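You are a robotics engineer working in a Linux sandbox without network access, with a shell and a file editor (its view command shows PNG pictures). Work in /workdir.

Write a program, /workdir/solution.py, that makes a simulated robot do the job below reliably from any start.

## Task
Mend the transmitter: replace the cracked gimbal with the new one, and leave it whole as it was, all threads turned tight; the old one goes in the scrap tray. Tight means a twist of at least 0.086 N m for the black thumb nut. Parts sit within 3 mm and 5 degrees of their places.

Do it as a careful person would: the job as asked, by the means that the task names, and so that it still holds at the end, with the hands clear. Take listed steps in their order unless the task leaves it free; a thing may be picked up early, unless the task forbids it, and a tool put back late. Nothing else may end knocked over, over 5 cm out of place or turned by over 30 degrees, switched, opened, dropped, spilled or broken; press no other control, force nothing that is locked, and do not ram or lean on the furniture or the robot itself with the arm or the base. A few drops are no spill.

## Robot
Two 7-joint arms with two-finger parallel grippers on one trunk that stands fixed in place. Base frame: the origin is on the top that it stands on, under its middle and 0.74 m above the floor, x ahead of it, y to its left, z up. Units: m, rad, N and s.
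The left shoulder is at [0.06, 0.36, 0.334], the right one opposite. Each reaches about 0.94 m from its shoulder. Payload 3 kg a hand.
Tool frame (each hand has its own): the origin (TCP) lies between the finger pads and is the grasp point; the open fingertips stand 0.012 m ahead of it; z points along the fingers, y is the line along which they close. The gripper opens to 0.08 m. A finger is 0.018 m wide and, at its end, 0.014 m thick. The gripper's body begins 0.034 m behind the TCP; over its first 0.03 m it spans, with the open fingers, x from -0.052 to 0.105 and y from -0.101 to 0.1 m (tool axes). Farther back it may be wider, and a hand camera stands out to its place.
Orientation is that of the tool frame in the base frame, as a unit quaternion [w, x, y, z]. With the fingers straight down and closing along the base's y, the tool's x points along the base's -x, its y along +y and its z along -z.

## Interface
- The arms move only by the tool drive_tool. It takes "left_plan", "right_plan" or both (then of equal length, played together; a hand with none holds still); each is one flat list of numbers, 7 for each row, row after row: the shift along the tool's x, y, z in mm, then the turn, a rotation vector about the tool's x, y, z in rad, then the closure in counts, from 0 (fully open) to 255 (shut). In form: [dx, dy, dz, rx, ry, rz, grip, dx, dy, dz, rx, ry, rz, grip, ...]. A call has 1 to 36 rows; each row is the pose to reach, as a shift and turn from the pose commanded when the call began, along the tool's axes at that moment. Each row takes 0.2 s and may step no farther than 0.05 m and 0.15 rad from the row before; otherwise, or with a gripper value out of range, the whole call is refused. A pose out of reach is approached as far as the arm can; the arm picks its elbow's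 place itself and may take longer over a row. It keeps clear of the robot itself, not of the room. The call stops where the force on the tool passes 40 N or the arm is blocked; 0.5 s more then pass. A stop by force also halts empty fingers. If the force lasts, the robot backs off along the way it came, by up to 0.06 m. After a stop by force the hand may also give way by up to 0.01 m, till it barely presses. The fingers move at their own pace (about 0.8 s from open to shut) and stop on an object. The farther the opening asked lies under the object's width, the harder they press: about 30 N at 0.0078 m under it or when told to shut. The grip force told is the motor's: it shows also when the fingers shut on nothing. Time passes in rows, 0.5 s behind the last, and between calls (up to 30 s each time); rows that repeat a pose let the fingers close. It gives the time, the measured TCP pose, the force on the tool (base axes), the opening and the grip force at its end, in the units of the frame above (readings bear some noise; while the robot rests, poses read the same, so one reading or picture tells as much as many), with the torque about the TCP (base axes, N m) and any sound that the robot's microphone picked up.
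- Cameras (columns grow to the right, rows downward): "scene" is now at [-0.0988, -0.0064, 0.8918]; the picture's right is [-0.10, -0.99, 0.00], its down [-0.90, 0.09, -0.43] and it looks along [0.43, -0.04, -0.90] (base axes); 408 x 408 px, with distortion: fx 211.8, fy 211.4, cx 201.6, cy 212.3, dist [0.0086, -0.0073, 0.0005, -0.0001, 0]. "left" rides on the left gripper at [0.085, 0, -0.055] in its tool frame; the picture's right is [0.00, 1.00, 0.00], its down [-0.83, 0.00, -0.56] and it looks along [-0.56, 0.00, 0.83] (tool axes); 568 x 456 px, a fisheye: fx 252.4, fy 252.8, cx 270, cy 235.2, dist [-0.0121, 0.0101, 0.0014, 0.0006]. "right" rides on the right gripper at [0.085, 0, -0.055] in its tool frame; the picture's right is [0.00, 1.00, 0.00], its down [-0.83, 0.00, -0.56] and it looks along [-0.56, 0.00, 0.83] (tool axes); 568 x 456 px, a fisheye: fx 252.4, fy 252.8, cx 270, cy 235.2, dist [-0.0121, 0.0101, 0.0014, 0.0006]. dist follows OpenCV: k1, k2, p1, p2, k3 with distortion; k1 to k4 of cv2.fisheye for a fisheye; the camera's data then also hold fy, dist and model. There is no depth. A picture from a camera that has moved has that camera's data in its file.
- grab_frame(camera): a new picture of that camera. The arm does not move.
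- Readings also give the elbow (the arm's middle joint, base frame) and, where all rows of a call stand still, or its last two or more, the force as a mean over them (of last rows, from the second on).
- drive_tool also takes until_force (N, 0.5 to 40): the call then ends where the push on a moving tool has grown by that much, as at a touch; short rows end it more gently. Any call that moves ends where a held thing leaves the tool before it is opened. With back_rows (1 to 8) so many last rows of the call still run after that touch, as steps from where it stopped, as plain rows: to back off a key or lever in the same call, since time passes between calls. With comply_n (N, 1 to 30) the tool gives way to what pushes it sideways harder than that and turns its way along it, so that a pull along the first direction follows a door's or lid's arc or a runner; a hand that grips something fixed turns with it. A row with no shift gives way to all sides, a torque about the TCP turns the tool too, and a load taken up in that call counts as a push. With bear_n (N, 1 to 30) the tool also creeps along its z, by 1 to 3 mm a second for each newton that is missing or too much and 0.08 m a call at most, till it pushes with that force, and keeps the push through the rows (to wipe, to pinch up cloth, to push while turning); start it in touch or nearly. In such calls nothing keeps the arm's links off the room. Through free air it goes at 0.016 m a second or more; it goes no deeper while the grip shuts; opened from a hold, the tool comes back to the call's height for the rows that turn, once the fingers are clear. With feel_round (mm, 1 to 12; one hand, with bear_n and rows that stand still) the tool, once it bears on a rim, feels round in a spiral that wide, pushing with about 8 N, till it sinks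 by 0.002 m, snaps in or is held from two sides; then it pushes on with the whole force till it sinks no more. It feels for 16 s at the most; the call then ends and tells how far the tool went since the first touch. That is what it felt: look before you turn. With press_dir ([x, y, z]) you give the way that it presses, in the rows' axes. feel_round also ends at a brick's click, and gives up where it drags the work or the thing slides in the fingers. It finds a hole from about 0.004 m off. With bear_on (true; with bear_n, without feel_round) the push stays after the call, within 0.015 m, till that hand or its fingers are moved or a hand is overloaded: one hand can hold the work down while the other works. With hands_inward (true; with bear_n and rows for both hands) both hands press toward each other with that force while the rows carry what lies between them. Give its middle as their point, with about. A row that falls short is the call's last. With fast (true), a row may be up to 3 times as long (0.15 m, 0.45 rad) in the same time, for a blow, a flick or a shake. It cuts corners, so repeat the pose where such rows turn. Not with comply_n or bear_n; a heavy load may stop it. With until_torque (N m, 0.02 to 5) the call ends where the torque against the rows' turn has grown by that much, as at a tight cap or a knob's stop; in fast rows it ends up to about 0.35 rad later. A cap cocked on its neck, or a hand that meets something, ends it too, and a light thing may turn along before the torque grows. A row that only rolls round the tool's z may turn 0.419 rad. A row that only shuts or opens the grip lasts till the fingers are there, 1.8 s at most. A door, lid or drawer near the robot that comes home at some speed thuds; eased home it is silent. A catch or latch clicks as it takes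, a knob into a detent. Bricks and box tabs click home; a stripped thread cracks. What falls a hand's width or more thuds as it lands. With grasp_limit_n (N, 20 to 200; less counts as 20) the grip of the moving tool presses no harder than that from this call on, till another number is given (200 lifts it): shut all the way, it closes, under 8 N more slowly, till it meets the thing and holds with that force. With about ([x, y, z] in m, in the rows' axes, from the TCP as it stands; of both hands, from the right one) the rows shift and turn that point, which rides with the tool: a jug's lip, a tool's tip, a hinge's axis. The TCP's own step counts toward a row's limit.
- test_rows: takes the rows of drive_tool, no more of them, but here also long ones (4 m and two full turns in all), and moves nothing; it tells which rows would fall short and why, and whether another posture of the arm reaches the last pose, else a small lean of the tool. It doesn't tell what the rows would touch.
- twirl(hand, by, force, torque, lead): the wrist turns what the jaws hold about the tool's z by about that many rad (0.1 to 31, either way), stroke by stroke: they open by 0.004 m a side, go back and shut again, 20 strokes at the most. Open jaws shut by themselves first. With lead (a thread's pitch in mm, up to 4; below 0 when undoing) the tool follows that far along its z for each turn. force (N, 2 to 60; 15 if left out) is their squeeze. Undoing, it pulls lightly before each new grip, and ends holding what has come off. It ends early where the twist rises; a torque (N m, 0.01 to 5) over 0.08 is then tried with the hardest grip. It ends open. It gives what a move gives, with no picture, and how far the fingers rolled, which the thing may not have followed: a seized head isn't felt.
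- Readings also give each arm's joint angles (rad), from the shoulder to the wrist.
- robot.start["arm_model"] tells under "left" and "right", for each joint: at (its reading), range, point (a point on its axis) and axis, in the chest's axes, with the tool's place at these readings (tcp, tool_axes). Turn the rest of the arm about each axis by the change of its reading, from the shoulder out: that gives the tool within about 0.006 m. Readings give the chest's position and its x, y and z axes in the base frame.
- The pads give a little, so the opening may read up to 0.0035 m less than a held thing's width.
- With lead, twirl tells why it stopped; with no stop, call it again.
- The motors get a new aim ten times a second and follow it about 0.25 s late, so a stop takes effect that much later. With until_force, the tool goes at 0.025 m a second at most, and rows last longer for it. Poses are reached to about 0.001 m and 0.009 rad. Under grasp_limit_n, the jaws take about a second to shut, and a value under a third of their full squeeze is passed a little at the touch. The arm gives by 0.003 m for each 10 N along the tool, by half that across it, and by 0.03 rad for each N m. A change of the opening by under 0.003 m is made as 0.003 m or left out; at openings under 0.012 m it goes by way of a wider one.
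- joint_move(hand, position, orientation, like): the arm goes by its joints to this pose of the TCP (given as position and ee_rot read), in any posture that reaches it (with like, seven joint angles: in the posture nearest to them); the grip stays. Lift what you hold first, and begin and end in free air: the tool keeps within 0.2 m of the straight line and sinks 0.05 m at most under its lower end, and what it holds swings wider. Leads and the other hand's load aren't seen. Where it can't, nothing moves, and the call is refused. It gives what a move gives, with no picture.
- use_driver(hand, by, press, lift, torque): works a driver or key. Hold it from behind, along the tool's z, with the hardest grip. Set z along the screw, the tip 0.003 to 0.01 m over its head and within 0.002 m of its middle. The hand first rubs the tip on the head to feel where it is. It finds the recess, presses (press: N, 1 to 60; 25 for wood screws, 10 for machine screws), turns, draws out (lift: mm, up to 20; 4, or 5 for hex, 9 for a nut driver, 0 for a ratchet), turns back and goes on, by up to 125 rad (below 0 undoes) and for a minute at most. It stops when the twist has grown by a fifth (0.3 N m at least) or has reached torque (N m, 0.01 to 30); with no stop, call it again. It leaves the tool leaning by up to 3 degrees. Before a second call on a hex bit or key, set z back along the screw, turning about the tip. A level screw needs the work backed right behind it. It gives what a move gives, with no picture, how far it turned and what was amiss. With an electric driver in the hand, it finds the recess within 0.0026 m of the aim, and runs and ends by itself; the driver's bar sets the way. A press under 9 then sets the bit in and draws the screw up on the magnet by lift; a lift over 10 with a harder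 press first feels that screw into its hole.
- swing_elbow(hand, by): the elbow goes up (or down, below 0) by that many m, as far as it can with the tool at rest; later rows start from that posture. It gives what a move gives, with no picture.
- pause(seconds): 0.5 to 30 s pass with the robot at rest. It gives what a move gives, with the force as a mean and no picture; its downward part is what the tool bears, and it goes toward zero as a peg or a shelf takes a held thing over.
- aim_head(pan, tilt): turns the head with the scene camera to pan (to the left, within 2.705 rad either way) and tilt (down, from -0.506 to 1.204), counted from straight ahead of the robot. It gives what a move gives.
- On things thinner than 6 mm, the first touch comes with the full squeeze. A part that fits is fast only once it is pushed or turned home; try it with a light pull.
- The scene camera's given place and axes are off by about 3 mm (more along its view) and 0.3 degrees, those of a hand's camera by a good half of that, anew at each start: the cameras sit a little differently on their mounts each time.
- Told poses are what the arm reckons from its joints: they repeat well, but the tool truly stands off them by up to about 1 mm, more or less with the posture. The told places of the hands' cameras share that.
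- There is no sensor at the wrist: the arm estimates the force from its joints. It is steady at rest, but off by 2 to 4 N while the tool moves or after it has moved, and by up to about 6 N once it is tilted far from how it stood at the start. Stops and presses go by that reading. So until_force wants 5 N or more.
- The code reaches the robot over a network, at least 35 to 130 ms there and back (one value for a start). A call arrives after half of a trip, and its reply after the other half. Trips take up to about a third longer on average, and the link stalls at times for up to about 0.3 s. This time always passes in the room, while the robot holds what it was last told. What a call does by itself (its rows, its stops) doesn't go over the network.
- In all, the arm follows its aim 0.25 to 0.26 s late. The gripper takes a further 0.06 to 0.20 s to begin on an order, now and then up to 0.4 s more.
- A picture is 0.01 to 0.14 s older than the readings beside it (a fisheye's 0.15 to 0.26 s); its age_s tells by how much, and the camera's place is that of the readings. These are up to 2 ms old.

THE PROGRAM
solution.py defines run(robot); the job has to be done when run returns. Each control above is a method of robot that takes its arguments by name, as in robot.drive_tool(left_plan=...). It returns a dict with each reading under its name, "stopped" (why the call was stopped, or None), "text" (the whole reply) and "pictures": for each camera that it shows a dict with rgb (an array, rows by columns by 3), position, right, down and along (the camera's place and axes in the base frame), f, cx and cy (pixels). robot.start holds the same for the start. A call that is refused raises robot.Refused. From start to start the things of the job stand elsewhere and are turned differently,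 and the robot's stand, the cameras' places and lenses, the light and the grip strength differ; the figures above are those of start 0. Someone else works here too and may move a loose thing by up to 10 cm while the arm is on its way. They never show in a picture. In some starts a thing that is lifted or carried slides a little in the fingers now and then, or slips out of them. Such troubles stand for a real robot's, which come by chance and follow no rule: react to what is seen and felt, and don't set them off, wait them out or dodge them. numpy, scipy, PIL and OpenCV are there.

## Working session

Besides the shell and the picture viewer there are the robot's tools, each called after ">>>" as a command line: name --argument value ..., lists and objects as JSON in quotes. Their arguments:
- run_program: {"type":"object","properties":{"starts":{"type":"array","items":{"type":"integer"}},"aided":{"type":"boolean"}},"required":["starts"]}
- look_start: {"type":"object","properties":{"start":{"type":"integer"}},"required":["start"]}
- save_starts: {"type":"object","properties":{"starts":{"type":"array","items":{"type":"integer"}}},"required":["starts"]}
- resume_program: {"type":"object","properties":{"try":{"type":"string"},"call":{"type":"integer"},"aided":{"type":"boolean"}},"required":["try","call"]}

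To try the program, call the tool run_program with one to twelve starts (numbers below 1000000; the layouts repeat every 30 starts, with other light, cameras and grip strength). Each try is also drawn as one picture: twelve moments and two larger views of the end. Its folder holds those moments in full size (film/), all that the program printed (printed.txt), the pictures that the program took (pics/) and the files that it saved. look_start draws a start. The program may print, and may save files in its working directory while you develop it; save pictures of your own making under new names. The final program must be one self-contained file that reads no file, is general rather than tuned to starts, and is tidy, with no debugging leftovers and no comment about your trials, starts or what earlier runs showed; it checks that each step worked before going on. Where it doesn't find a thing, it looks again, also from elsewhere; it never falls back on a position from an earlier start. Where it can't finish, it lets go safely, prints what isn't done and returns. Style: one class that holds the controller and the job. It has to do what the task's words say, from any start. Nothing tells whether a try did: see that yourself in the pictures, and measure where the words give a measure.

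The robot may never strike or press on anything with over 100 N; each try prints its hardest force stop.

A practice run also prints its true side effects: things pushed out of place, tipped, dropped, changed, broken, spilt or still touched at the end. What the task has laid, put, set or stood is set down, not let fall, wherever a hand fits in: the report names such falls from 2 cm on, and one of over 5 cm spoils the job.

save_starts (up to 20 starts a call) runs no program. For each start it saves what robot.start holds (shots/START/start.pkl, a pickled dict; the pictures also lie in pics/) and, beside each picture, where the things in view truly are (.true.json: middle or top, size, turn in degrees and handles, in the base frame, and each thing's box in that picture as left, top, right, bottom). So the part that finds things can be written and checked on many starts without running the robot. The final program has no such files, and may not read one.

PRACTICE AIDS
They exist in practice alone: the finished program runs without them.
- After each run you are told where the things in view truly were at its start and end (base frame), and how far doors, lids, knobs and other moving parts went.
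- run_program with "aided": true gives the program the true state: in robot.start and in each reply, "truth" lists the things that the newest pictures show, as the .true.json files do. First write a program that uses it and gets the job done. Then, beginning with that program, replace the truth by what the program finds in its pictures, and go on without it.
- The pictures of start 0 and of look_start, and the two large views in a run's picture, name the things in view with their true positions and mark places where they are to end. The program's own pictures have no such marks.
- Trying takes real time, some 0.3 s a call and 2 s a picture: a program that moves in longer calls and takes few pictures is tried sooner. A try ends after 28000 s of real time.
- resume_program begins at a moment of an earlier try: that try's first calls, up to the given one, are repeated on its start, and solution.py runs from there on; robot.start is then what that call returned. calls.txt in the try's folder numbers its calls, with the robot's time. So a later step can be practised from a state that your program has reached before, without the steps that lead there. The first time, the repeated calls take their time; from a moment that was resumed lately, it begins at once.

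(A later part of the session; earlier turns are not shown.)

>>> run_program --starts '[0,3,5,6]' --aided true

```text
start 0: the program ran to its end; ended at 14 s after 11 calls; force stops 0; side effects: none; picture: runs/012_start0/film.png
truly, at the start (base frame, m): new gimbal middle [0.178, -0.128, 0.042], turned -90.0 degrees; right gimbal middle [0.228, -0.016, 0.048], turned -90.0 degrees; white face shell middle [0.22, 0.03, 0.05], turned -90.0 degrees; cracked gimbal middle [0.228, 0.076, 0.048], turned -90.0 degrees; scrap tray top [0.286, -0.21, 0.014], turned 90.0 degrees; transmitter leaflet middle [0.516, -0.065, 0.133], turned -92.0 degrees; orange fuse middle [0.347, 0.445, 0.02], turned -90.0 degrees; scrap tray middle [0.286, -0.21, 0.024], turned -90.0 degrees; green repair board middle [0.265, 0.03, 0.01], turned -90.0 degrees; blue pack lid middle [0.277, 0.435, 0.017], turned -90.0 degrees
truly, at the end (base frame, m): new gimbal middle [0.178, -0.128, 0.042], turned -90.0 degrees; right gimbal middle [0.228, -0.016, 0.048], turned -90.0 degrees; gimbal clamp middle [0.228, 0.03, 0.053], turned -90.0 degrees; white face shell middle [0.22, 0.03, 0.05], turned -90.0 degrees; black thumb nut middle [0.176, 0.096, 0.058], turned -90.0 degrees; black thumb nut middle [0.176, -0.036, 0.058], turned -90.0 degrees; cracked gimbal middle [0.228, 0.076, 0.048], turned -90.0 degrees; scrap tray top [0.286, -0.21, 0.014], turned 90.0 degrees; transmitter lower shell middle [0.234, 0.03, 0.036], turned -90.0 degrees; green repair board middle [0.265, 0.03, 0.01], turned -90.0 degrees; battery pack leaflet middle [0.503, 0.62, 0.133], turned -90.0 degrees; transmitter leaflet middle [0.516, -0.065, 0.133], turned -92.0 degrees; scrap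 tray middle [0.286, -0.21, 0.024], turned -90.0 degrees; orange fuse middle [0.347, 0.445, 0.02], turned -90.0 degrees; gold thumb nut middle [0.342, 0.558, 0.006], turned -90.0 degrees; gold thumb nut middle [0.292, 0.558, 0.006], turned -90.0 degrees
     ~~~~~~~~~~~^^^^^^^^^^^^
  File "solution.py", line 879, in g
    try: r = f(self, *a, **k)
             ~^^^^^^^^^^^^^^^
  File "solution.py", line 466, in locate
    levels = board + np.array([0] if part.kind in (CASE, TRAY) else [0, -10, 24, 42])
                                     ^^^^^^^^^^^^^^^^^^^^^^^^^
ValueError: operands could not be broadcast together with shapes (214,10) (84,10) 

t 14.1 pics 2 calls 11

start 3: the program ran to its end; ended at 16 s after 11 calls; force stops 0; side effects: none; picture: runs/012_start3/film.png
truly, at the start (base frame, m): new gimbal middle [0.181, -0.069, 0.04], turned -126.0 degrees; right gimbal middle [0.278, 0.084, 0.048], turned -90.0 degrees; gimbal clamp middle [0.278, 0.13, 0.053], turned -90.0 degrees; white face shell middle [0.27, 0.13, 0.05], turned -90.0 degrees; black thumb nut middle [0.226, 0.196, 0.058], turned -90.0 degrees; black thumb nut middle [0.226, 0.064, 0.058], turned -90.0 degrees; cracked gimbal middle [0.278, 0.176, 0.048], turned -90.0 degrees; scrap tray top [0.336, -0.11, 0.014], turned 90.0 degrees; orange fuse middle [0.397, 0.545, 0.02], turned -90.0 degrees; transmitter leaflet middle [0.607, 0.098, 0.133], turned -88.0 degrees; blue pack lid middle [0.327, 0.535, 0.017], turned -90.0 degrees; battery pack leaflet middle [0.553, 0.72, 0.133], turned -90.0 degrees; gold thumb nut middle [0.392, 0.658, 0.006], turned -90.0 degrees; gold thumb nut middle [0.342, 0.658, 0.006], turned -90.0 degrees; grey cell spacer middle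 [0.24, 0.535, 0.01], turned -90.0 degrees; copper bus plate middle [0.36, 0.727, 0.006], turned -90.0 degrees
truly, at the end (base frame, m): new gimbal middle [0.181, -0.069, 0.04], turned -126.0 degrees; right gimbal middle [0.278, 0.084, 0.048], turned -90.0 degrees; gimbal clamp middle [0.278, 0.13, 0.053], turned -90.0 degrees; white face shell middle [0.27, 0.13, 0.05], turned -90.0 degrees; black thumb nut middle [0.226, 0.196, 0.058], turned -90.0 degrees; black thumb nut middle [0.226, 0.064, 0.058], turned -90.0 degrees; cracked gimbal middle [0.278, 0.176, 0.048], turned -90.0 degrees; scrap tray top [0.336, -0.11, 0.014], turned 90.0 degrees; transmitter lower shell middle [0.284, 0.13, 0.036], turned -90.0 degrees; green repair board middle [0.315, 0.13, 0.01], turned -90.0 degrees; transmitter leaflet middle [0.607, 0.098, 0.133], turned -88.0 degrees; orange fuse middle [0.397, 0.545, 0.02], turned -90.0 degrees; scrap tray middle [0.336, -0.11, 0.024], turned -90.0 degrees; battery pack leaflet middle [0.553, 0.72, 0.133], turned -90.0 degrees; blue pack lid middle [0.327, 0.535, 0.017], turned -90.0 degrees; gold thumb nut middle [0.392, 0.658, 0.006], turned -90.0 degrees
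     ~~~~~~~~~~~^^^^^^^^^^^^
  File "solution.py", line 879, in g
    try: r = f(self, *a, **k)
             ~^^^^^^^^^^^^^^^
  File "solution.py", line 466, in locate
    levels = board + np.array([0] if part.kind in (CASE, TRAY) else [0, -10, 24, 42])
                                     ^^^^^^^^^^^^^^^^^^^^^^^^^
ValueError: operands could not be broadcast together with shapes (214,10) (84,10) 

t 15.5 pics 2 calls 11

start 5: the program ran to its end; ended at 14 s after 10 calls; force stops 0; side effects: none; picture: runs/012_start5/film.png
truly, at the start (base frame, m): new gimbal middle [0.175, -0.222, 0.038], turned 20.0 degrees; right gimbal middle [0.278, -0.066, 0.048], turned -90.0 degrees; white face shell middle [0.27, -0.02, 0.05], turned -90.0 degrees; black thumb nut middle [0.226, 0.046, 0.058], turned -90.0 degrees; black thumb nut middle [0.226, -0.086, 0.058], turned -90.0 degrees; cracked gimbal middle [0.278, 0.026, 0.048], turned -90.0 degrees; scrap tray top [0.336, -0.26, 0.014], turned 90.0 degrees; transmitter leaflet middle [0.576, -0.052, 0.133], turned -95.0 degrees; scrap tray middle [0.336, -0.26, 0.024], turned -90.0 degrees
truly, at the end (base frame, m): new gimbal middle [0.175, -0.222, 0.038], turned 20.0 degrees; right gimbal middle [0.278, -0.066, 0.048], turned -90.0 degrees; gimbal clamp middle [0.278, -0.02, 0.053], turned -90.0 degrees; white face shell middle [0.27, -0.02, 0.05], turned -90.0 degrees; black thumb nut middle [0.226, 0.046, 0.058], turned -90.0 degrees; black thumb nut middle [0.226, -0.086, 0.058], turned -90.0 degrees; cracked gimbal middle [0.278, 0.026, 0.048], turned -90.0 degrees; scrap tray top [0.336, -0.26, 0.014], turned 90.0 degrees; transmitter lower shell middle [0.284, -0.02, 0.036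], turned -90.0 degrees; green repair board middle [0.315, -0.02, 0.01], turned -90.0 degrees; battery pack leaflet middle [0.554, 0.57, 0.133], turned -90.0 degrees; transmitter leaflet middle [0.576, -0.052, 0.133], turned -95.0 degrees; scrap tray middle [0.336, -0.26, 0.024], turned -90.0 degrees; gold thumb nut middle [0.392, 0.508, 0.006], turned -90.0 degrees; copper bus plate middle [0.36, 0.577, 0.006], turned -90.0 degrees; gold thumb nut middle [0.342, 0.508, 0.006], turned -90.0 degrees
     ~~~~~~~~~~~^^^^^^^^^^^^
  File "solution.py", line 879, in g
    try: r = f(self, *a, **k)
             ~^^^^^^^^^^^^^^^
  File "solution.py", line 466, in locate
    levels = board + np.array([0] if part.kind in (CASE, TRAY) else [0, -10, 24, 42])
                                     ^^^^^^^^^^^^^^^^^^^^^^^^^
ValueError: operands could not be broadcast together with shapes (214,10) (84,10) 

t 13.7 pics 2 calls 10

start 6: the program ran to its end; ended at 13 s after 11 calls; force stops 0; side effects: none; picture: runs/012_start6/film.png
truly, at the start (base frame, m): new gimbal middle [0.182, 0.179, 0.042], turned 128.0 degrees; right gimbal middle [0.228, -0.016, 0.048], turned -90.0 degrees; gimbal clamp middle [0.228, 0.03, 0.053], turned -90.0 degrees; white face shell middle [0.22, 0.03, 0.05], turned -90.0 degrees; black thumb nut middle [0.176, 0.096, 0.058], turned -90.0 degrees; black thumb nut middle [0.176, -0.036, 0.058], turned -90.0 degrees; cracked gimbal middle [0.228, 0.076, 0.048], turned -90.0 degrees; scrap tray top [0.286, -0.21, 0.014], turned 90.0 degrees; transmitter leaflet middle [0.533, 0.085, 0.133], turned -94.0 degrees; orange fuse middle [0.347, 0.445, 0.02], turned -90.0 degrees; blue pack lid middle [0.277, 0.435, 0.017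], turned -90.0 degrees; battery pack leaflet middle [0.504, 0.62, 0.133], turned -90.0 degrees; green repair board middle [0.265, 0.03, 0.01], turned -90.0 degrees; grey cell spacer middle [0.19, 0.435, 0.01], turned -90.0 degrees; gold thumb nut middle [0.342, 0.558, 0.006], turned -90.0 degrees; transmitter lower shell middle [0.234, 0.03, 0.036], turned -90.0 degrees
truly, at the end (base frame, m): new gimbal middle [0.182, 0.179, 0.042], turned 128.0 degrees; right gimbal middle [0.228, -0.016, 0.048], turned -90.0 degrees; gimbal clamp middle [0.228, 0.03, 0.053], turned -90.0 degrees; white face shell middle [0.22, 0.03, 0.05], turned -90.0 degrees; black thumb nut middle [0.176, 0.096, 0.058], turned -90.0 degrees; black thumb nut middle [0.176, -0.036, 0.058], turned -90.0 degrees; cracked gimbal middle [0.228, 0.076, 0.048], turned -90.0 degrees; scrap tray top [0.286, -0.21, 0.014], turned 90.0 degrees; transmitter lower shell middle [0.234, 0.03, 0.036], turned -90.0 degrees; green repair board middle [0.265, 0.03, 0.01], turned -90.0 degrees; battery pack leaflet middle [0.504, 0.62, 0.133], turned -90.0 degrees; transmitter leaflet middle [0.533, 0.085, 0.133], turned -94.0 degrees; scrap tray middle [0.286, -0.21, 0.024], turned -90.0 degrees; orange fuse middle [0.347, 0.445, 0.02], turned -90.0 degrees; gold thumb nut middle [0.342, 0.558, 0.006], turned -90.0 degrees; gold thumb nut middle [0.292, 0.558, 0.006], turned -90.0 degrees
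     ~~~~~~~~~~~^^^^^^^^^^^^
  File "solution.py", line 879, in g
    try: r = f(self, *a, **k)
             ~^^^^^^^^^^^^^^^
  File "solution.py", line 466, in locate
    levels = board + np.array([0] if part.kind in (CASE, TRAY) else [0, -10, 24, 42])
                                     ^^^^^^^^^^^^^^^^^^^^^^^^^
ValueError: operands could not be broadcast together with shapes (214,10) (84,10) 

t 13.3 pics 2 calls 11
```

```bash
cd /workdir && wc -l core.py && sed -n 1,420p core.py
```

```text
850 core.py
"""Replace the cracked gimbal of a transmitter and put the old one in the scrap tray.

Lengths are in mm and angles in degrees. A pose is a 4x4 matrix in the base frame.
A part's origin is the middle of its foot, with x toward the antenna when it is fitted.
A hand's origin is its TCP; unturned, its fingers point down, close along y, and its
camera is on the -x side. Parts are found by fitting their edges to the hand cameras.
"""
from itertools import product
from types import SimpleNamespace as Record

import cv2
import numpy as np
from numpy.linalg import inv, norm
from scipy.spatial.transform import Rotation

# ------------------------------------------------------------------------ geometry

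UP = np.array([0.0, 0.0, 1.0])


def pose(x=0.0, y=0.0, z=0.0, yaw=0.0, lean=(0.0, 0.0)):
    """A pose turned by yaw about z and then leaning about x and y."""
    matrix = np.eye(4)
    matrix[:3, :3] = cv2.Rodrigues(np.radians([*lean, 0.0]))[0] @ cv2.Rodrigues(np.radians(yaw) * UP)[0]
    matrix[:3, 3] = x, y, z
    return matrix


def apply(place, points):
    return np.asarray(points) @ place[:3, :3].T + place[:3, 3]


def wrap(angle, period=360):
    return (angle + period / 2) % period - period / 2


def yaw_of(place):
    return np.degrees(np.arctan2(place[1, 0] - place[0, 1], place[0, 0] + place[1, 1]))


def lean_of(place):
    return np.degrees(Rotation.from_matrix((place @ pose(yaw=-yaw_of(place)))[:3, :3]).as_rotvec()[:2])


def upright(place, z=None):
    """The pose without its lean, at another height if one is given."""
    return pose(*place[:2, 3], place[2, 3] if z is None else z, yaw_of(place))


def apart(a, b):
    return norm(a[:2, 3] - b[:2, 3])


# --------------------------------------------------------------------- edge models
# A model has one row for each edge point: its place, the edge's direction (with the
# inside on its left), the colour that is stronger inside, and the height of the wall
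# under it. Where that wall faces the camera, the edge is seen at the wall's foot.

LIGHT = np.full(3, 1 / 3)
DARK = -LIGHT
RED = np.array([1.0, -0.9, -0.1])
GREEN = np.array([-1.2, 1.6, -0.4])
BLUE = np.array([-1.0, 0.0, 1.0])
YELLOW = np.array([0.5, 0.5, -0.8])
PURPLE = np.array([0.3, -1.0, 0.7])
ANY = np.zeros(3)
HIDDEN = -1


def edges(points, along, colour, wall):
    along = along / norm(along, axis=-1, keepdims=True)
    return np.hstack([np.ones((len(points), 1)) * column for column in (points, along, colour, wall)])


def line(a, b, colour, wall=0, step=3.0):
    along = np.subtract(b, a)
    shares = np.linspace(0, 1, 2 + max(1, int(norm(along) / step)))[1:-1, None]
    return edges(a + shares * along, along, colour, wall)


def polygon(corners, z, colour, wall=0, step=3.0):
    sides = zip(corners, np.roll(corners, -1, axis=0))
    return np.vstack([line([*a, z], [*b, z], colour, wall, step) for a, b in sides])


def box(x, y, z, half, colour, wall=0, step=3.0, rounding=0):
    rim = polygon([x, y] + np.array([[1, -1], [1, 1], [-1, 1], [-1, -1]]) * half, z, colour, wall, step)
    return rim[(abs(rim[:, :2] - [x, y]) < np.subtract(half, rounding)).any(axis=1)]


def disc(x, y, z, radius, colour, wall=0, count=32):
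    angles = np.linspace(0, 2 * np.pi, count, endpoint=False)
    out = np.column_stack([np.cos(angles), np.sin(angles), np.zeros(count)])
    return edges([x, y, z] + radius * out, np.cross(UP, out), colour, wall)


def pad(side):
    """The dark pad of a fully open finger."""
    corners = [(x, side * y, z) for x, y, z in ((7, 49.15, 5.1), (-9, 49.15, 5.1), (-9, 49.15, -8.8), (-9, 41, -8.8))]
    corners = corners[::side]
    return np.vstack([line(a, b, DARK, step=1.5) for a, b in zip(corners, corners[1:])])


# marks: patches of colour that give a part away, as (place, colour, radius round it).
# period: the turn after which it looks the same. slack: how far a fit may shift (x, y, z)
# and turn it. match: the share of its edges that has to be seen. half: half its footprint.
# grasp, width, opening: where it is held, how wide it is there, and the jaws' gap beside it.
SHELL = Record(
    model=np.vstack([box(0, 0, 18, (63, 86), LIGHT, 18, step=6, rounding=18), box(-20, 0, 31.3, (16, 11), DARK),
                     *(disc(8, y, 18, 23, DARK) for y in (46, -46)),
                     *(box(-23, y, 18.3, (2, 9), DARK, step=2) for y in (46, -46))]),
    marks=[((-20, 0, 31), DARK, 23)], period=360, slack=(5, 5, 4, 5, 5, 5), match=0.55, half=(63, 86),
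    grasp=(-8, 0, 32.5), yaws=(0, 180), width=29.5, opening=39)
CLAMP = Record(
    model=np.vstack([box(0, 0, 2, (28, 75), ANY, step=6, rounding=7), box(0, 0, 13.8, (14.9, 5.9), BLUE, 11, step=2),
                     *(disc(0, y, 2, 23, ANY) for y in (46, -46))]),
    marks=[((0, 0, 10), BLUE, 23)], period=180, slack=(5, 5, 4, 5, 5, 5), match=0.5, half=(28, 75),
    grasp=(0, 0, 17.5), yaws=(0, 180), width=11.3, opening=17.5)
GIMBAL = Record(
    model=np.vstack([disc(0, 0, 36.6, 17.75, DARK), disc(0, 0, 34.5, 22, LIGHT, 4.5), disc(0, 0, 62.5, 4, RED, 12, 16),
                     polygon([(25, -25), (25, 25), (-15, 25), (-25, 15), (-25, -25)], 30, DARK, 30, step=5),
                     polygon([(-14.6, 24.6), (-24.6, 14.6), (-18.6, 14.6), (-14.6, 18.6)], 30, YELLOW, step=1.5)]),
    marks=[((0, 0, 57), RED, 14), ((-18.5, 18.5, 30), YELLOW, 9)], period=360, slack=(5, 5, 4, 5, 5, 5), match=0.55,
    half=(25, 25), grasp=(0, 0, 32.5), yaws=(0, 90, -90, 180), width=49.3, opening=59)
NUT = Record(
    model=np.vstack([disc(0, 0, 12, 8.4, DARK, 10), disc(0, 0, 12, 2.7, DARK, count=12)]),
    marks=[((0, 0, 7), DARK, 16)], period=0, slack=(5, 5, 0.1, 0.1, 0.1, 0.1), match=0.65, half=(9, 9),
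    grasp=(0, 0, 14.7), yaws=range(0, 360, 45), width=15.9, opening=26)
TRAY = Record(
    model=box(0, 0, 28, (50, 50), RED, 20, step=4, rounding=10),
    marks=[((0, 0, 14), RED, 85)], period=90, slack=(8, 8, 0.3, 0.2, 0.2, 8), match=0.55)
CASE = Record(
    model=np.vstack([box(0, 0, 24, (62.9, 85.9), DARK, HIDDEN, step=4, rounding=18),
                     *(box(x, 0, 12, (2.3, 4.8), LIGHT, step=2) for x in (-12.3, 1.8, 35.7, 47.8)),
                     *(polygon([(-17.5, y + 8.5), (-17.5, y), (-9, y + 8.5)], 14, YELLOW, step=2) for y in (63, -29)),
                     *(disc(-44, y, 46.2, 2.6, LIGHT, 7, 12) for y in (66, -66))]),
    marks=[((-39, 0, 18), PURPLE, 44)], period=360, slack=(4, 4, 0.5, 0.2, 0.2, 3), match=0.33)
PADS = np.vstack([pad(1), pad(-1)])
LABEL = [(-9, y, 36.6) for y in (-8, 0, 8)]

# -------------------------------------------------------------------------- vision


def project(view, points):
    """Pixels of base-frame points in a fisheye picture."""
    seen = (points - view.eye[:3, 3]) @ view.eye[:3, :3]
    radius = np.hypot(seen[..., 0], seen[..., 1]) + 1e-9
    angle = np.arctan2(radius, seen[..., 2])
    bent = angle * np.polyval([*view.dist[::-1], 1], angle ** 2)
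    return view.centre + view.focal * seen[..., :2] * (bent / radius)[..., None]


def sample(image, pixels):
    flat = pixels.reshape(len(pixels), -1, 2).astype(np.float32)
    return cv2.remap(image, flat, None, cv2.INTER_LINEAR).reshape(pixels.shape[:-1] + image.shape[2:])


def cover(view, points):
    """Note that the body spanned by these points hides what lies behind it."""
    cv2.fillConvexPoly(view.clear, cv2.convexHull(project(view, points).astype(np.int32)), 0)


def plan_view(view, middle, z, half, cell):
    """A level grid of points, their colours and whether they are in sight."""
    axes = [centre + np.arange(-reach, reach + 1, cell) for centre, reach in zip(middle, half)]
    points = np.stack(np.broadcast_arrays(axes[0][:, None], axes[1], z), axis=-1)
    pixels = project(view, points)
    return points, sample(view.rgb, pixels), sample(view.clear, pixels) > 0.9


def outline(view, model, places):
    """For each pose: the model's edge points, their pixels, the way outward there, and which are in sight."""
    turns, shifts = places[:, :3, :3], places[:, None, :3, 3]
    eyes = (view.eye[:3, 3] - shifts) @ turns
    facing = (np.cross(model[:, 3:6], UP) * (eyes - model[:, :3])).sum(axis=-1) > 0
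    points = (model[:, :3] - (facing * model[:, 9])[..., None] * UP) @ turns.swapaxes(1, 2) + shifts
    pixels = project(view, points)
    along = project(view, points + 0.2 * model[:, 3:6] @ turns.swapaxes(1, 2)) - pixels
    outward = along[..., ::-1] * [-1, 1] / (norm(along, axis=-1, keepdims=True) + 1e-9)
    return points, pixels, outward, (sample(view.clear, pixels) > 0.9) & ~(facing & (model[:, 9] == HIDDEN))


def contrast(view, model, pixels, across):
    """How strongly each edge's colour falls off from the inner side to the outer."""
    fall = sample(view.rgb, pixels - across) - sample(view.rgb, pixels + across)
    return np.where(model[:, 6:9].any(axis=1), (fall * model[:, 6:9]).sum(axis=-1), 0.6 * norm(fall, axis=-1))


def fit(view, model, guess, slack, spans=(6, 4, 2.5, 2)):
    """Draw a pose onto the picture's edges. Returns it with the share of edges that it meets."""
    place, total, index = guess.copy(), np.zeros(6), np.arange(len(model))
    stiffness = 1 / np.concatenate([slack[:3], np.radians(slack[3:])]) ** 2
    for span in spans:
        points, pixels, outward, seen = (item[0] for item in outline(view, model, place[None]))
        steps = np.arange(-span - 0.5, span + 0.6, 0.5)
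        tracks = pixels + steps[:, None, None] * outward
        fall = contrast(view, model, tracks, outward) * (sample(view.clear, tracks) > 0.5)
        peaks = fall[1:-1] * (fall[1:-1] >= fall[:-2]) * (fall[1:-1] >= fall[2:])
        best = np.argmax(peaks * np.exp(-0.5 * (steps[1:-1, None] / span) ** 2), axis=0)
        before, peak, after = (fall[best + k, index] for k in range(3))
        offsets = steps[best + 1] + 0.25 * np.clip((after - before) / (2 * peak - before - after + 1e-6), -1, 1)
        trust = seen * np.clip((peaks[best, index] - 4) / 10, 0, 1)
        shifts = np.stack([((project(view, points + 0.1 * axis) - pixels) * outward).sum(axis=1) / 0.1
                           for axis in np.eye(3)], axis=1)
        jacobian = np.hstack([shifts, np.cross(points - place[:3, 3], shifts)])
        change = np.zeros(6)
        for scale in (span, span / 2, span / 4, span / 4):
            weighted = jacobian.T * trust / (1 + ((offsets - jacobian @ change) / scale) ** 2) ** 2
            change = np.linalg.solve(weighted @ jacobian + np.diag(stiffness), weighted @ offsets - stiffness * total)
        total += change
        place[:3, :3] = cv2.Rodrigues(change[3:])[0] @ place[:3, :3]
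        place[:3, 3] += change[:3]
    met = trust * (abs(offsets - jacobian @ change) < 1)
    return place, met.sum() / max(seen.sum(), 0.6 * len(model))


def best_fit(view, model, guesses, slack, count=3):
    """Fit the most promising of many guesses and return the best result."""
    guesses, sparse = np.array(guesses), model[::1 + len(model) // 80]
    _, pixels, outward, seen = outline(view, sparse, guesses)
    scores = (np.clip(contrast(view, sparse, pixels, 2 * outward), -10, 40) * seen).sum(axis=1)
    fits = [fit(view, model, guess, slack) for guess in guesses[np.argsort(-scores)[:count]]]
    return max(fits, key=lambda result: result[1])


def patches(view, colour, radius, middle, z, count):
    """Level places where a patch of a colour stands out from all that is round it."""
    cell = max(2.5, radius / 7)
    points, rgb, clear = plan_view(view, middle, z, (230, 420), cell)
    shade = cv2.GaussianBlur((rgb @ colour).astype(np.float32), (0, 0), radius / cell / 7)
    size = round(radius / cell)
    ring = cv2.circle(np.zeros((2 * size + 1,) * 2, np.uint8), (size, size), size, 1)
    score = cv2.GaussianBlur(np.maximum(shade - cv2.dilate(shade, ring), 0) * clear, (0, 0), size / 3)
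    tops = (score == cv2.dilate(score, np.ones((size, size)))) & (score > 1)
    return points[tops][np.argsort(-score[tops])[:count]]


def detect(view, kind, middle, levels):
    """All poses at which the picture shows a kind of part, the best first."""
    leans = [(0, 0)] + [size * np.array([np.cos(way), np.sin(way)]) for size in (10, 20) if kind.slack[3] > 1
                        for way in np.linspace(0, 2 * np.pi, size // 2 + 1, endpoint=False)]
    yaws = np.arange(-kind.period / 2, kind.period / 2 + 1, 8)
    turns = np.array([pose(lean=lean) for lean in leans])[:, None] @ np.array([pose(yaw=yaw) for yaw in yaws])
    turns, eye, found = turns.reshape(-1, 4, 4), view.eye[:3, 3], []
    for mark, colour, radius in kind.marks:
        for patch in patches(view, colour, radius, middle, levels[0] + mark[2], 4 if kind.period else 10):
            guesses = np.tile(turns, (len(levels), 1, 1, 1))
            for guess, level in zip(guesses, levels):
                along = (level + mark[2] - eye[2]) / (patch[2] - eye[2])
                guess[:, :3, 3] = eye + along * (patch - eye) - turns[:, :3, :3] @ mark
            place, _ = best_fit(view, kind.model, guesses.reshape(-1, 4, 4), kind.slack)
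            found.append(fit(view, kind.model, place, kind.slack))
    return [place for place, match in sorted(found, key=lambda result: -result[1]) if match > kind.match]


def is_cracked(view, place):
    """Whether the gimbal at this pose wears the red label."""
    points = np.array([apply(place @ pose(x), LABEL) for x in np.linspace(-3, 3, 5)])
    rgb = sample(view.rgb, project(view, points)).mean(axis=0)
    return bool((rgb @ RED > 0.25 * rgb[:, 0]).all())


# ------------------------------------------------------------------- robot and job

TOOL = np.diag([-1.0, 1.0, -1.0, 1.0])
MOUNT = pose(-85, 0, 55.4, yaw=90, lean=(0, 145.8))
SHOULDERS = {"left": pose(60, 360), "right": pose(60, -360)}
SIGNS = {"left": 1, "right": -1}
REACH = (300, 770)
OPEN = 80
CARRY_HEIGHT, SURVEY_HEIGHT, FREE_HEIGHT = 125, 280, 340
PITCH = 0.8
THREAD_TURN = 2160
TIGHT = 0.16


class TransmitterRepair:
    """Works one arm at a time and checks every step with that arm's camera."""

    def __init__(self, robot):
        self.robot = robot
        self.reading = robot.start
        self.side = "right"
        self.opening = OPEN
        self.mounts = {}
        self.overview = None
        self.held = None
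        self.grip = None
        self.parts = []
        self.case = self.add_part("lower shell", CASE)
        self.shell = self.add_part("face shell", SHELL, pose(z=24), (25, 197))
        self.clamp = self.add_part("gimbal clamp", CLAMP, pose(8, 0, 36), (132, 100))
        self.nuts = [self.add_part("right thumb nut", NUT, pose(-44, -66, 42), (135, -125)),
                     self.add_part("left thumb nut", NUT, pose(-44, 66, 42), (135, -80))]
        self.old = self.add_part("cracked gimbal", GIMBAL, pose(8, 46, 6), (130, 0))
        self.good = self.add_part("good gimbal", GIMBAL, pose(8, -46, 6))
        self.new = self.add_part("new gimbal", GIMBAL, None, (130, 0))
        self.tray = self.add_part("scrap tray", TRAY)

    def add_part(self, name, kind, seat=None, spot=None):
        """Seat and spot are where, from the lower shell, it is fitted and best set aside."""
        self.parts.append(Record(name=name, kind=kind, seat=seat, spot=spot, fitted=seat is not None, pose=None))
        return self.parts[-1]

    # Moving

    def call(self, control, **arguments):
        self.reading = getattr(self.robot, control)(**arguments)
        return self.reading["stopped"] or ""

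    def hand(self):
        place = pose(*np.multiply(self.reading[self.side + "_position"], 1000))
        place[:3, :3] = Rotation.from_quat(np.roll(self.reading[self.side + "_ee_rot"], -1)).as_matrix()
        return place @ TOOL

    def gap(self):
        return 1000 * self.reading[self.side + "_finger_gap"]

    def easy_yaw(self, place):
        """The hand's yaw at this place with the wrist in the middle of its range."""
        x, y = place[:2, 3] - SHOULDERS[self.side][:2, 3]
        return np.degrees(np.arctan2(y, x)) - 55 * SIGNS[self.side]

    def wrist_turn(self, place):
        return wrap(yaw_of(place) - self.easy_yaw(place))

    def route(self, targets, step, turn=7.5):
        """Poses on straight lines from the hand through the targets, turning the way the wrist can."""
        stops = [np.array([*place[:3, 3], self.easy_yaw(place) + self.wrist_turn(place), *lean_of(place)])
                 for place in (self.hand(), *targets)]
        poses = []
        for a, b in zip(stops, stops[1:]):
            count = 1 + int(max(norm((b - a)[:3]) / step, (abs(b - a)[3] + norm((b - a)[4:])) / turn))
            poses += [pose(*values[:4], values[4:]) for values in np.linspace(a, b, count + 1)[1:]]
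        return poses

    def plan(self, poses, openings=None):
        back, rows = inv(self.hand() @ TOOL), []
        for place, opening in zip(poses, openings or [self.opening] * len(poses)):
            step = back @ place @ TOOL
            rows += [*step[:3, 3], *Rotation.from_matrix(step[:3, :3]).as_rotvec(), 255 * (1 - opening / OPEN)]
        return {self.side + "_plan": [float(value) for value in rows]}

    def can_reach(self, *targets):
        if any(abs(self.wrist_turn(place)) > 150 for place in targets):
            return False
        return "fall short" not in self.robot.test_rows(**self.plan(self.route(targets, 200, 60)))["text"]

    def move(self, *targets, step=45, settle=0, **options):
        """Go through the targets. Returns whether the hand got there without being stopped."""
        poses = self.route(targets, step) + [targets[-1]] * settle
        for first in range(0, len(poses), 36):
            if self.call("drive_tool", **self.plan(poses[first:first + 36]), **options):
                return False
            if norm(self.hand()[:3, 3] - poses[first:first + 36][-1][:3, 3]) > 4:
                return False
        return True

    def ease(self, target, force=10):
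        """Go slowly and stop at a touch."""
        return self.move(target, step=4.5, until_force=force)

    def travel(self, target):
        """Go to a high pose by way of the height at which things are carried."""
        hand = self.hand()
        if hand[2, 3] < CARRY_HEIGHT - 5 and not self.move(pose(z=CARRY_HEIGHT - hand[2, 3]) @ hand, step=25):
            return False
        return self.move(target, step=30 if self.held else 45, settle=1)

    def set_jaws(self, opening):
        self.opening = opening
        self.call("drive_tool", **self.plan([self.hand()]), grasp_limit_n=200)

    def swing(self, target, shoulder):
        """Go by the joints to a high pose, with the elbow up and the shoulder turned inward this far."""
        x, y = target[:2, 3] - SHOULDERS[self.side][:2, 3]
        heading, yaw = -SIGNS[self.side] * np.array([np.arctan2(y, x), np.radians(yaw_of(target))])
        like = [np.radians(shoulder), -0.3, heading - np.radians(shoulder), 2.4, 0, 1.0, heading - yaw]
        quaternion = np.roll(Rotation.from_matrix((target @ TOOL)[:3, :3]).as_quat(), 1)
        try:
            self.call("joint_move", hand=self.side, position=(target[:3, 3] / 1000).tolist(),
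                      orientation=quaternion.tolist(), like=[float(angle) for angle in like])
        except self.robot.Refused:
            self.move(target)

    def rest(self):
        """Raise the working arm and turn it aside, out of the other arm's way."""
        hand, aside = self.hand(), pose(430, 540 * SIGNS[self.side], FREE_HEIGHT + 30)
        if hand[2, 3] < FREE_HEIGHT - 10:
            self.move(upright(hand, FREE_HEIGHT))
        self.opening = OPEN
        self.move(pose(400, 300 * SIGNS[self.side], FREE_HEIGHT), aside)
        self.swing(aside, 35)

    def use_arm(self, side):
        if side != self.side:
            self.rest()
            self.side = side
            self.swing(pose(400, 250 * SIGNS[side], FREE_HEIGHT + 30), 25)
            self.survey(self.case)

    @staticmethod
    def strain(side, *places):
        """How far the worst of these places lies outside the arm's easy reach."""
        radii = [apart(place, SHOULDERS[side]) for place in places]
        return max(0, REACH[0] - min(radii), max(radii) - REACH[1])

    # Seeing

    def view_of(self, picture):
        hand, half_gap = self.hand(), self.gap() / 2
        view = Record(rgb=cv2.GaussianBlur(picture["rgb"].astype(np.float32), (0, 0), 0.7),
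                      eye=hand @ self.mounts.get(self.side, MOUNT), dist=np.array(picture["dist"]),
                      focal=np.array([picture["f"], picture["fy"]]), centre=np.array([picture["cx"], picture["cy"]]),
                      clear=np.zeros(picture["rgb"].shape[:2], np.float32))
        cv2.circle(view.clear, tuple(int(value) for value in view.centre), 275, 1, -1)
        if self.side not in self.mounts and half_gap > OPEN / 2 - 0.3:
            seen, match = fit(view, PADS, hand, (5, 5, 5, 0.1, 0.1, 0.1), spans=(14, 10, 6, 3, 2))
            if match > 0.75:
                self.mounts[self.side] = inv(seen) @ view.eye
```

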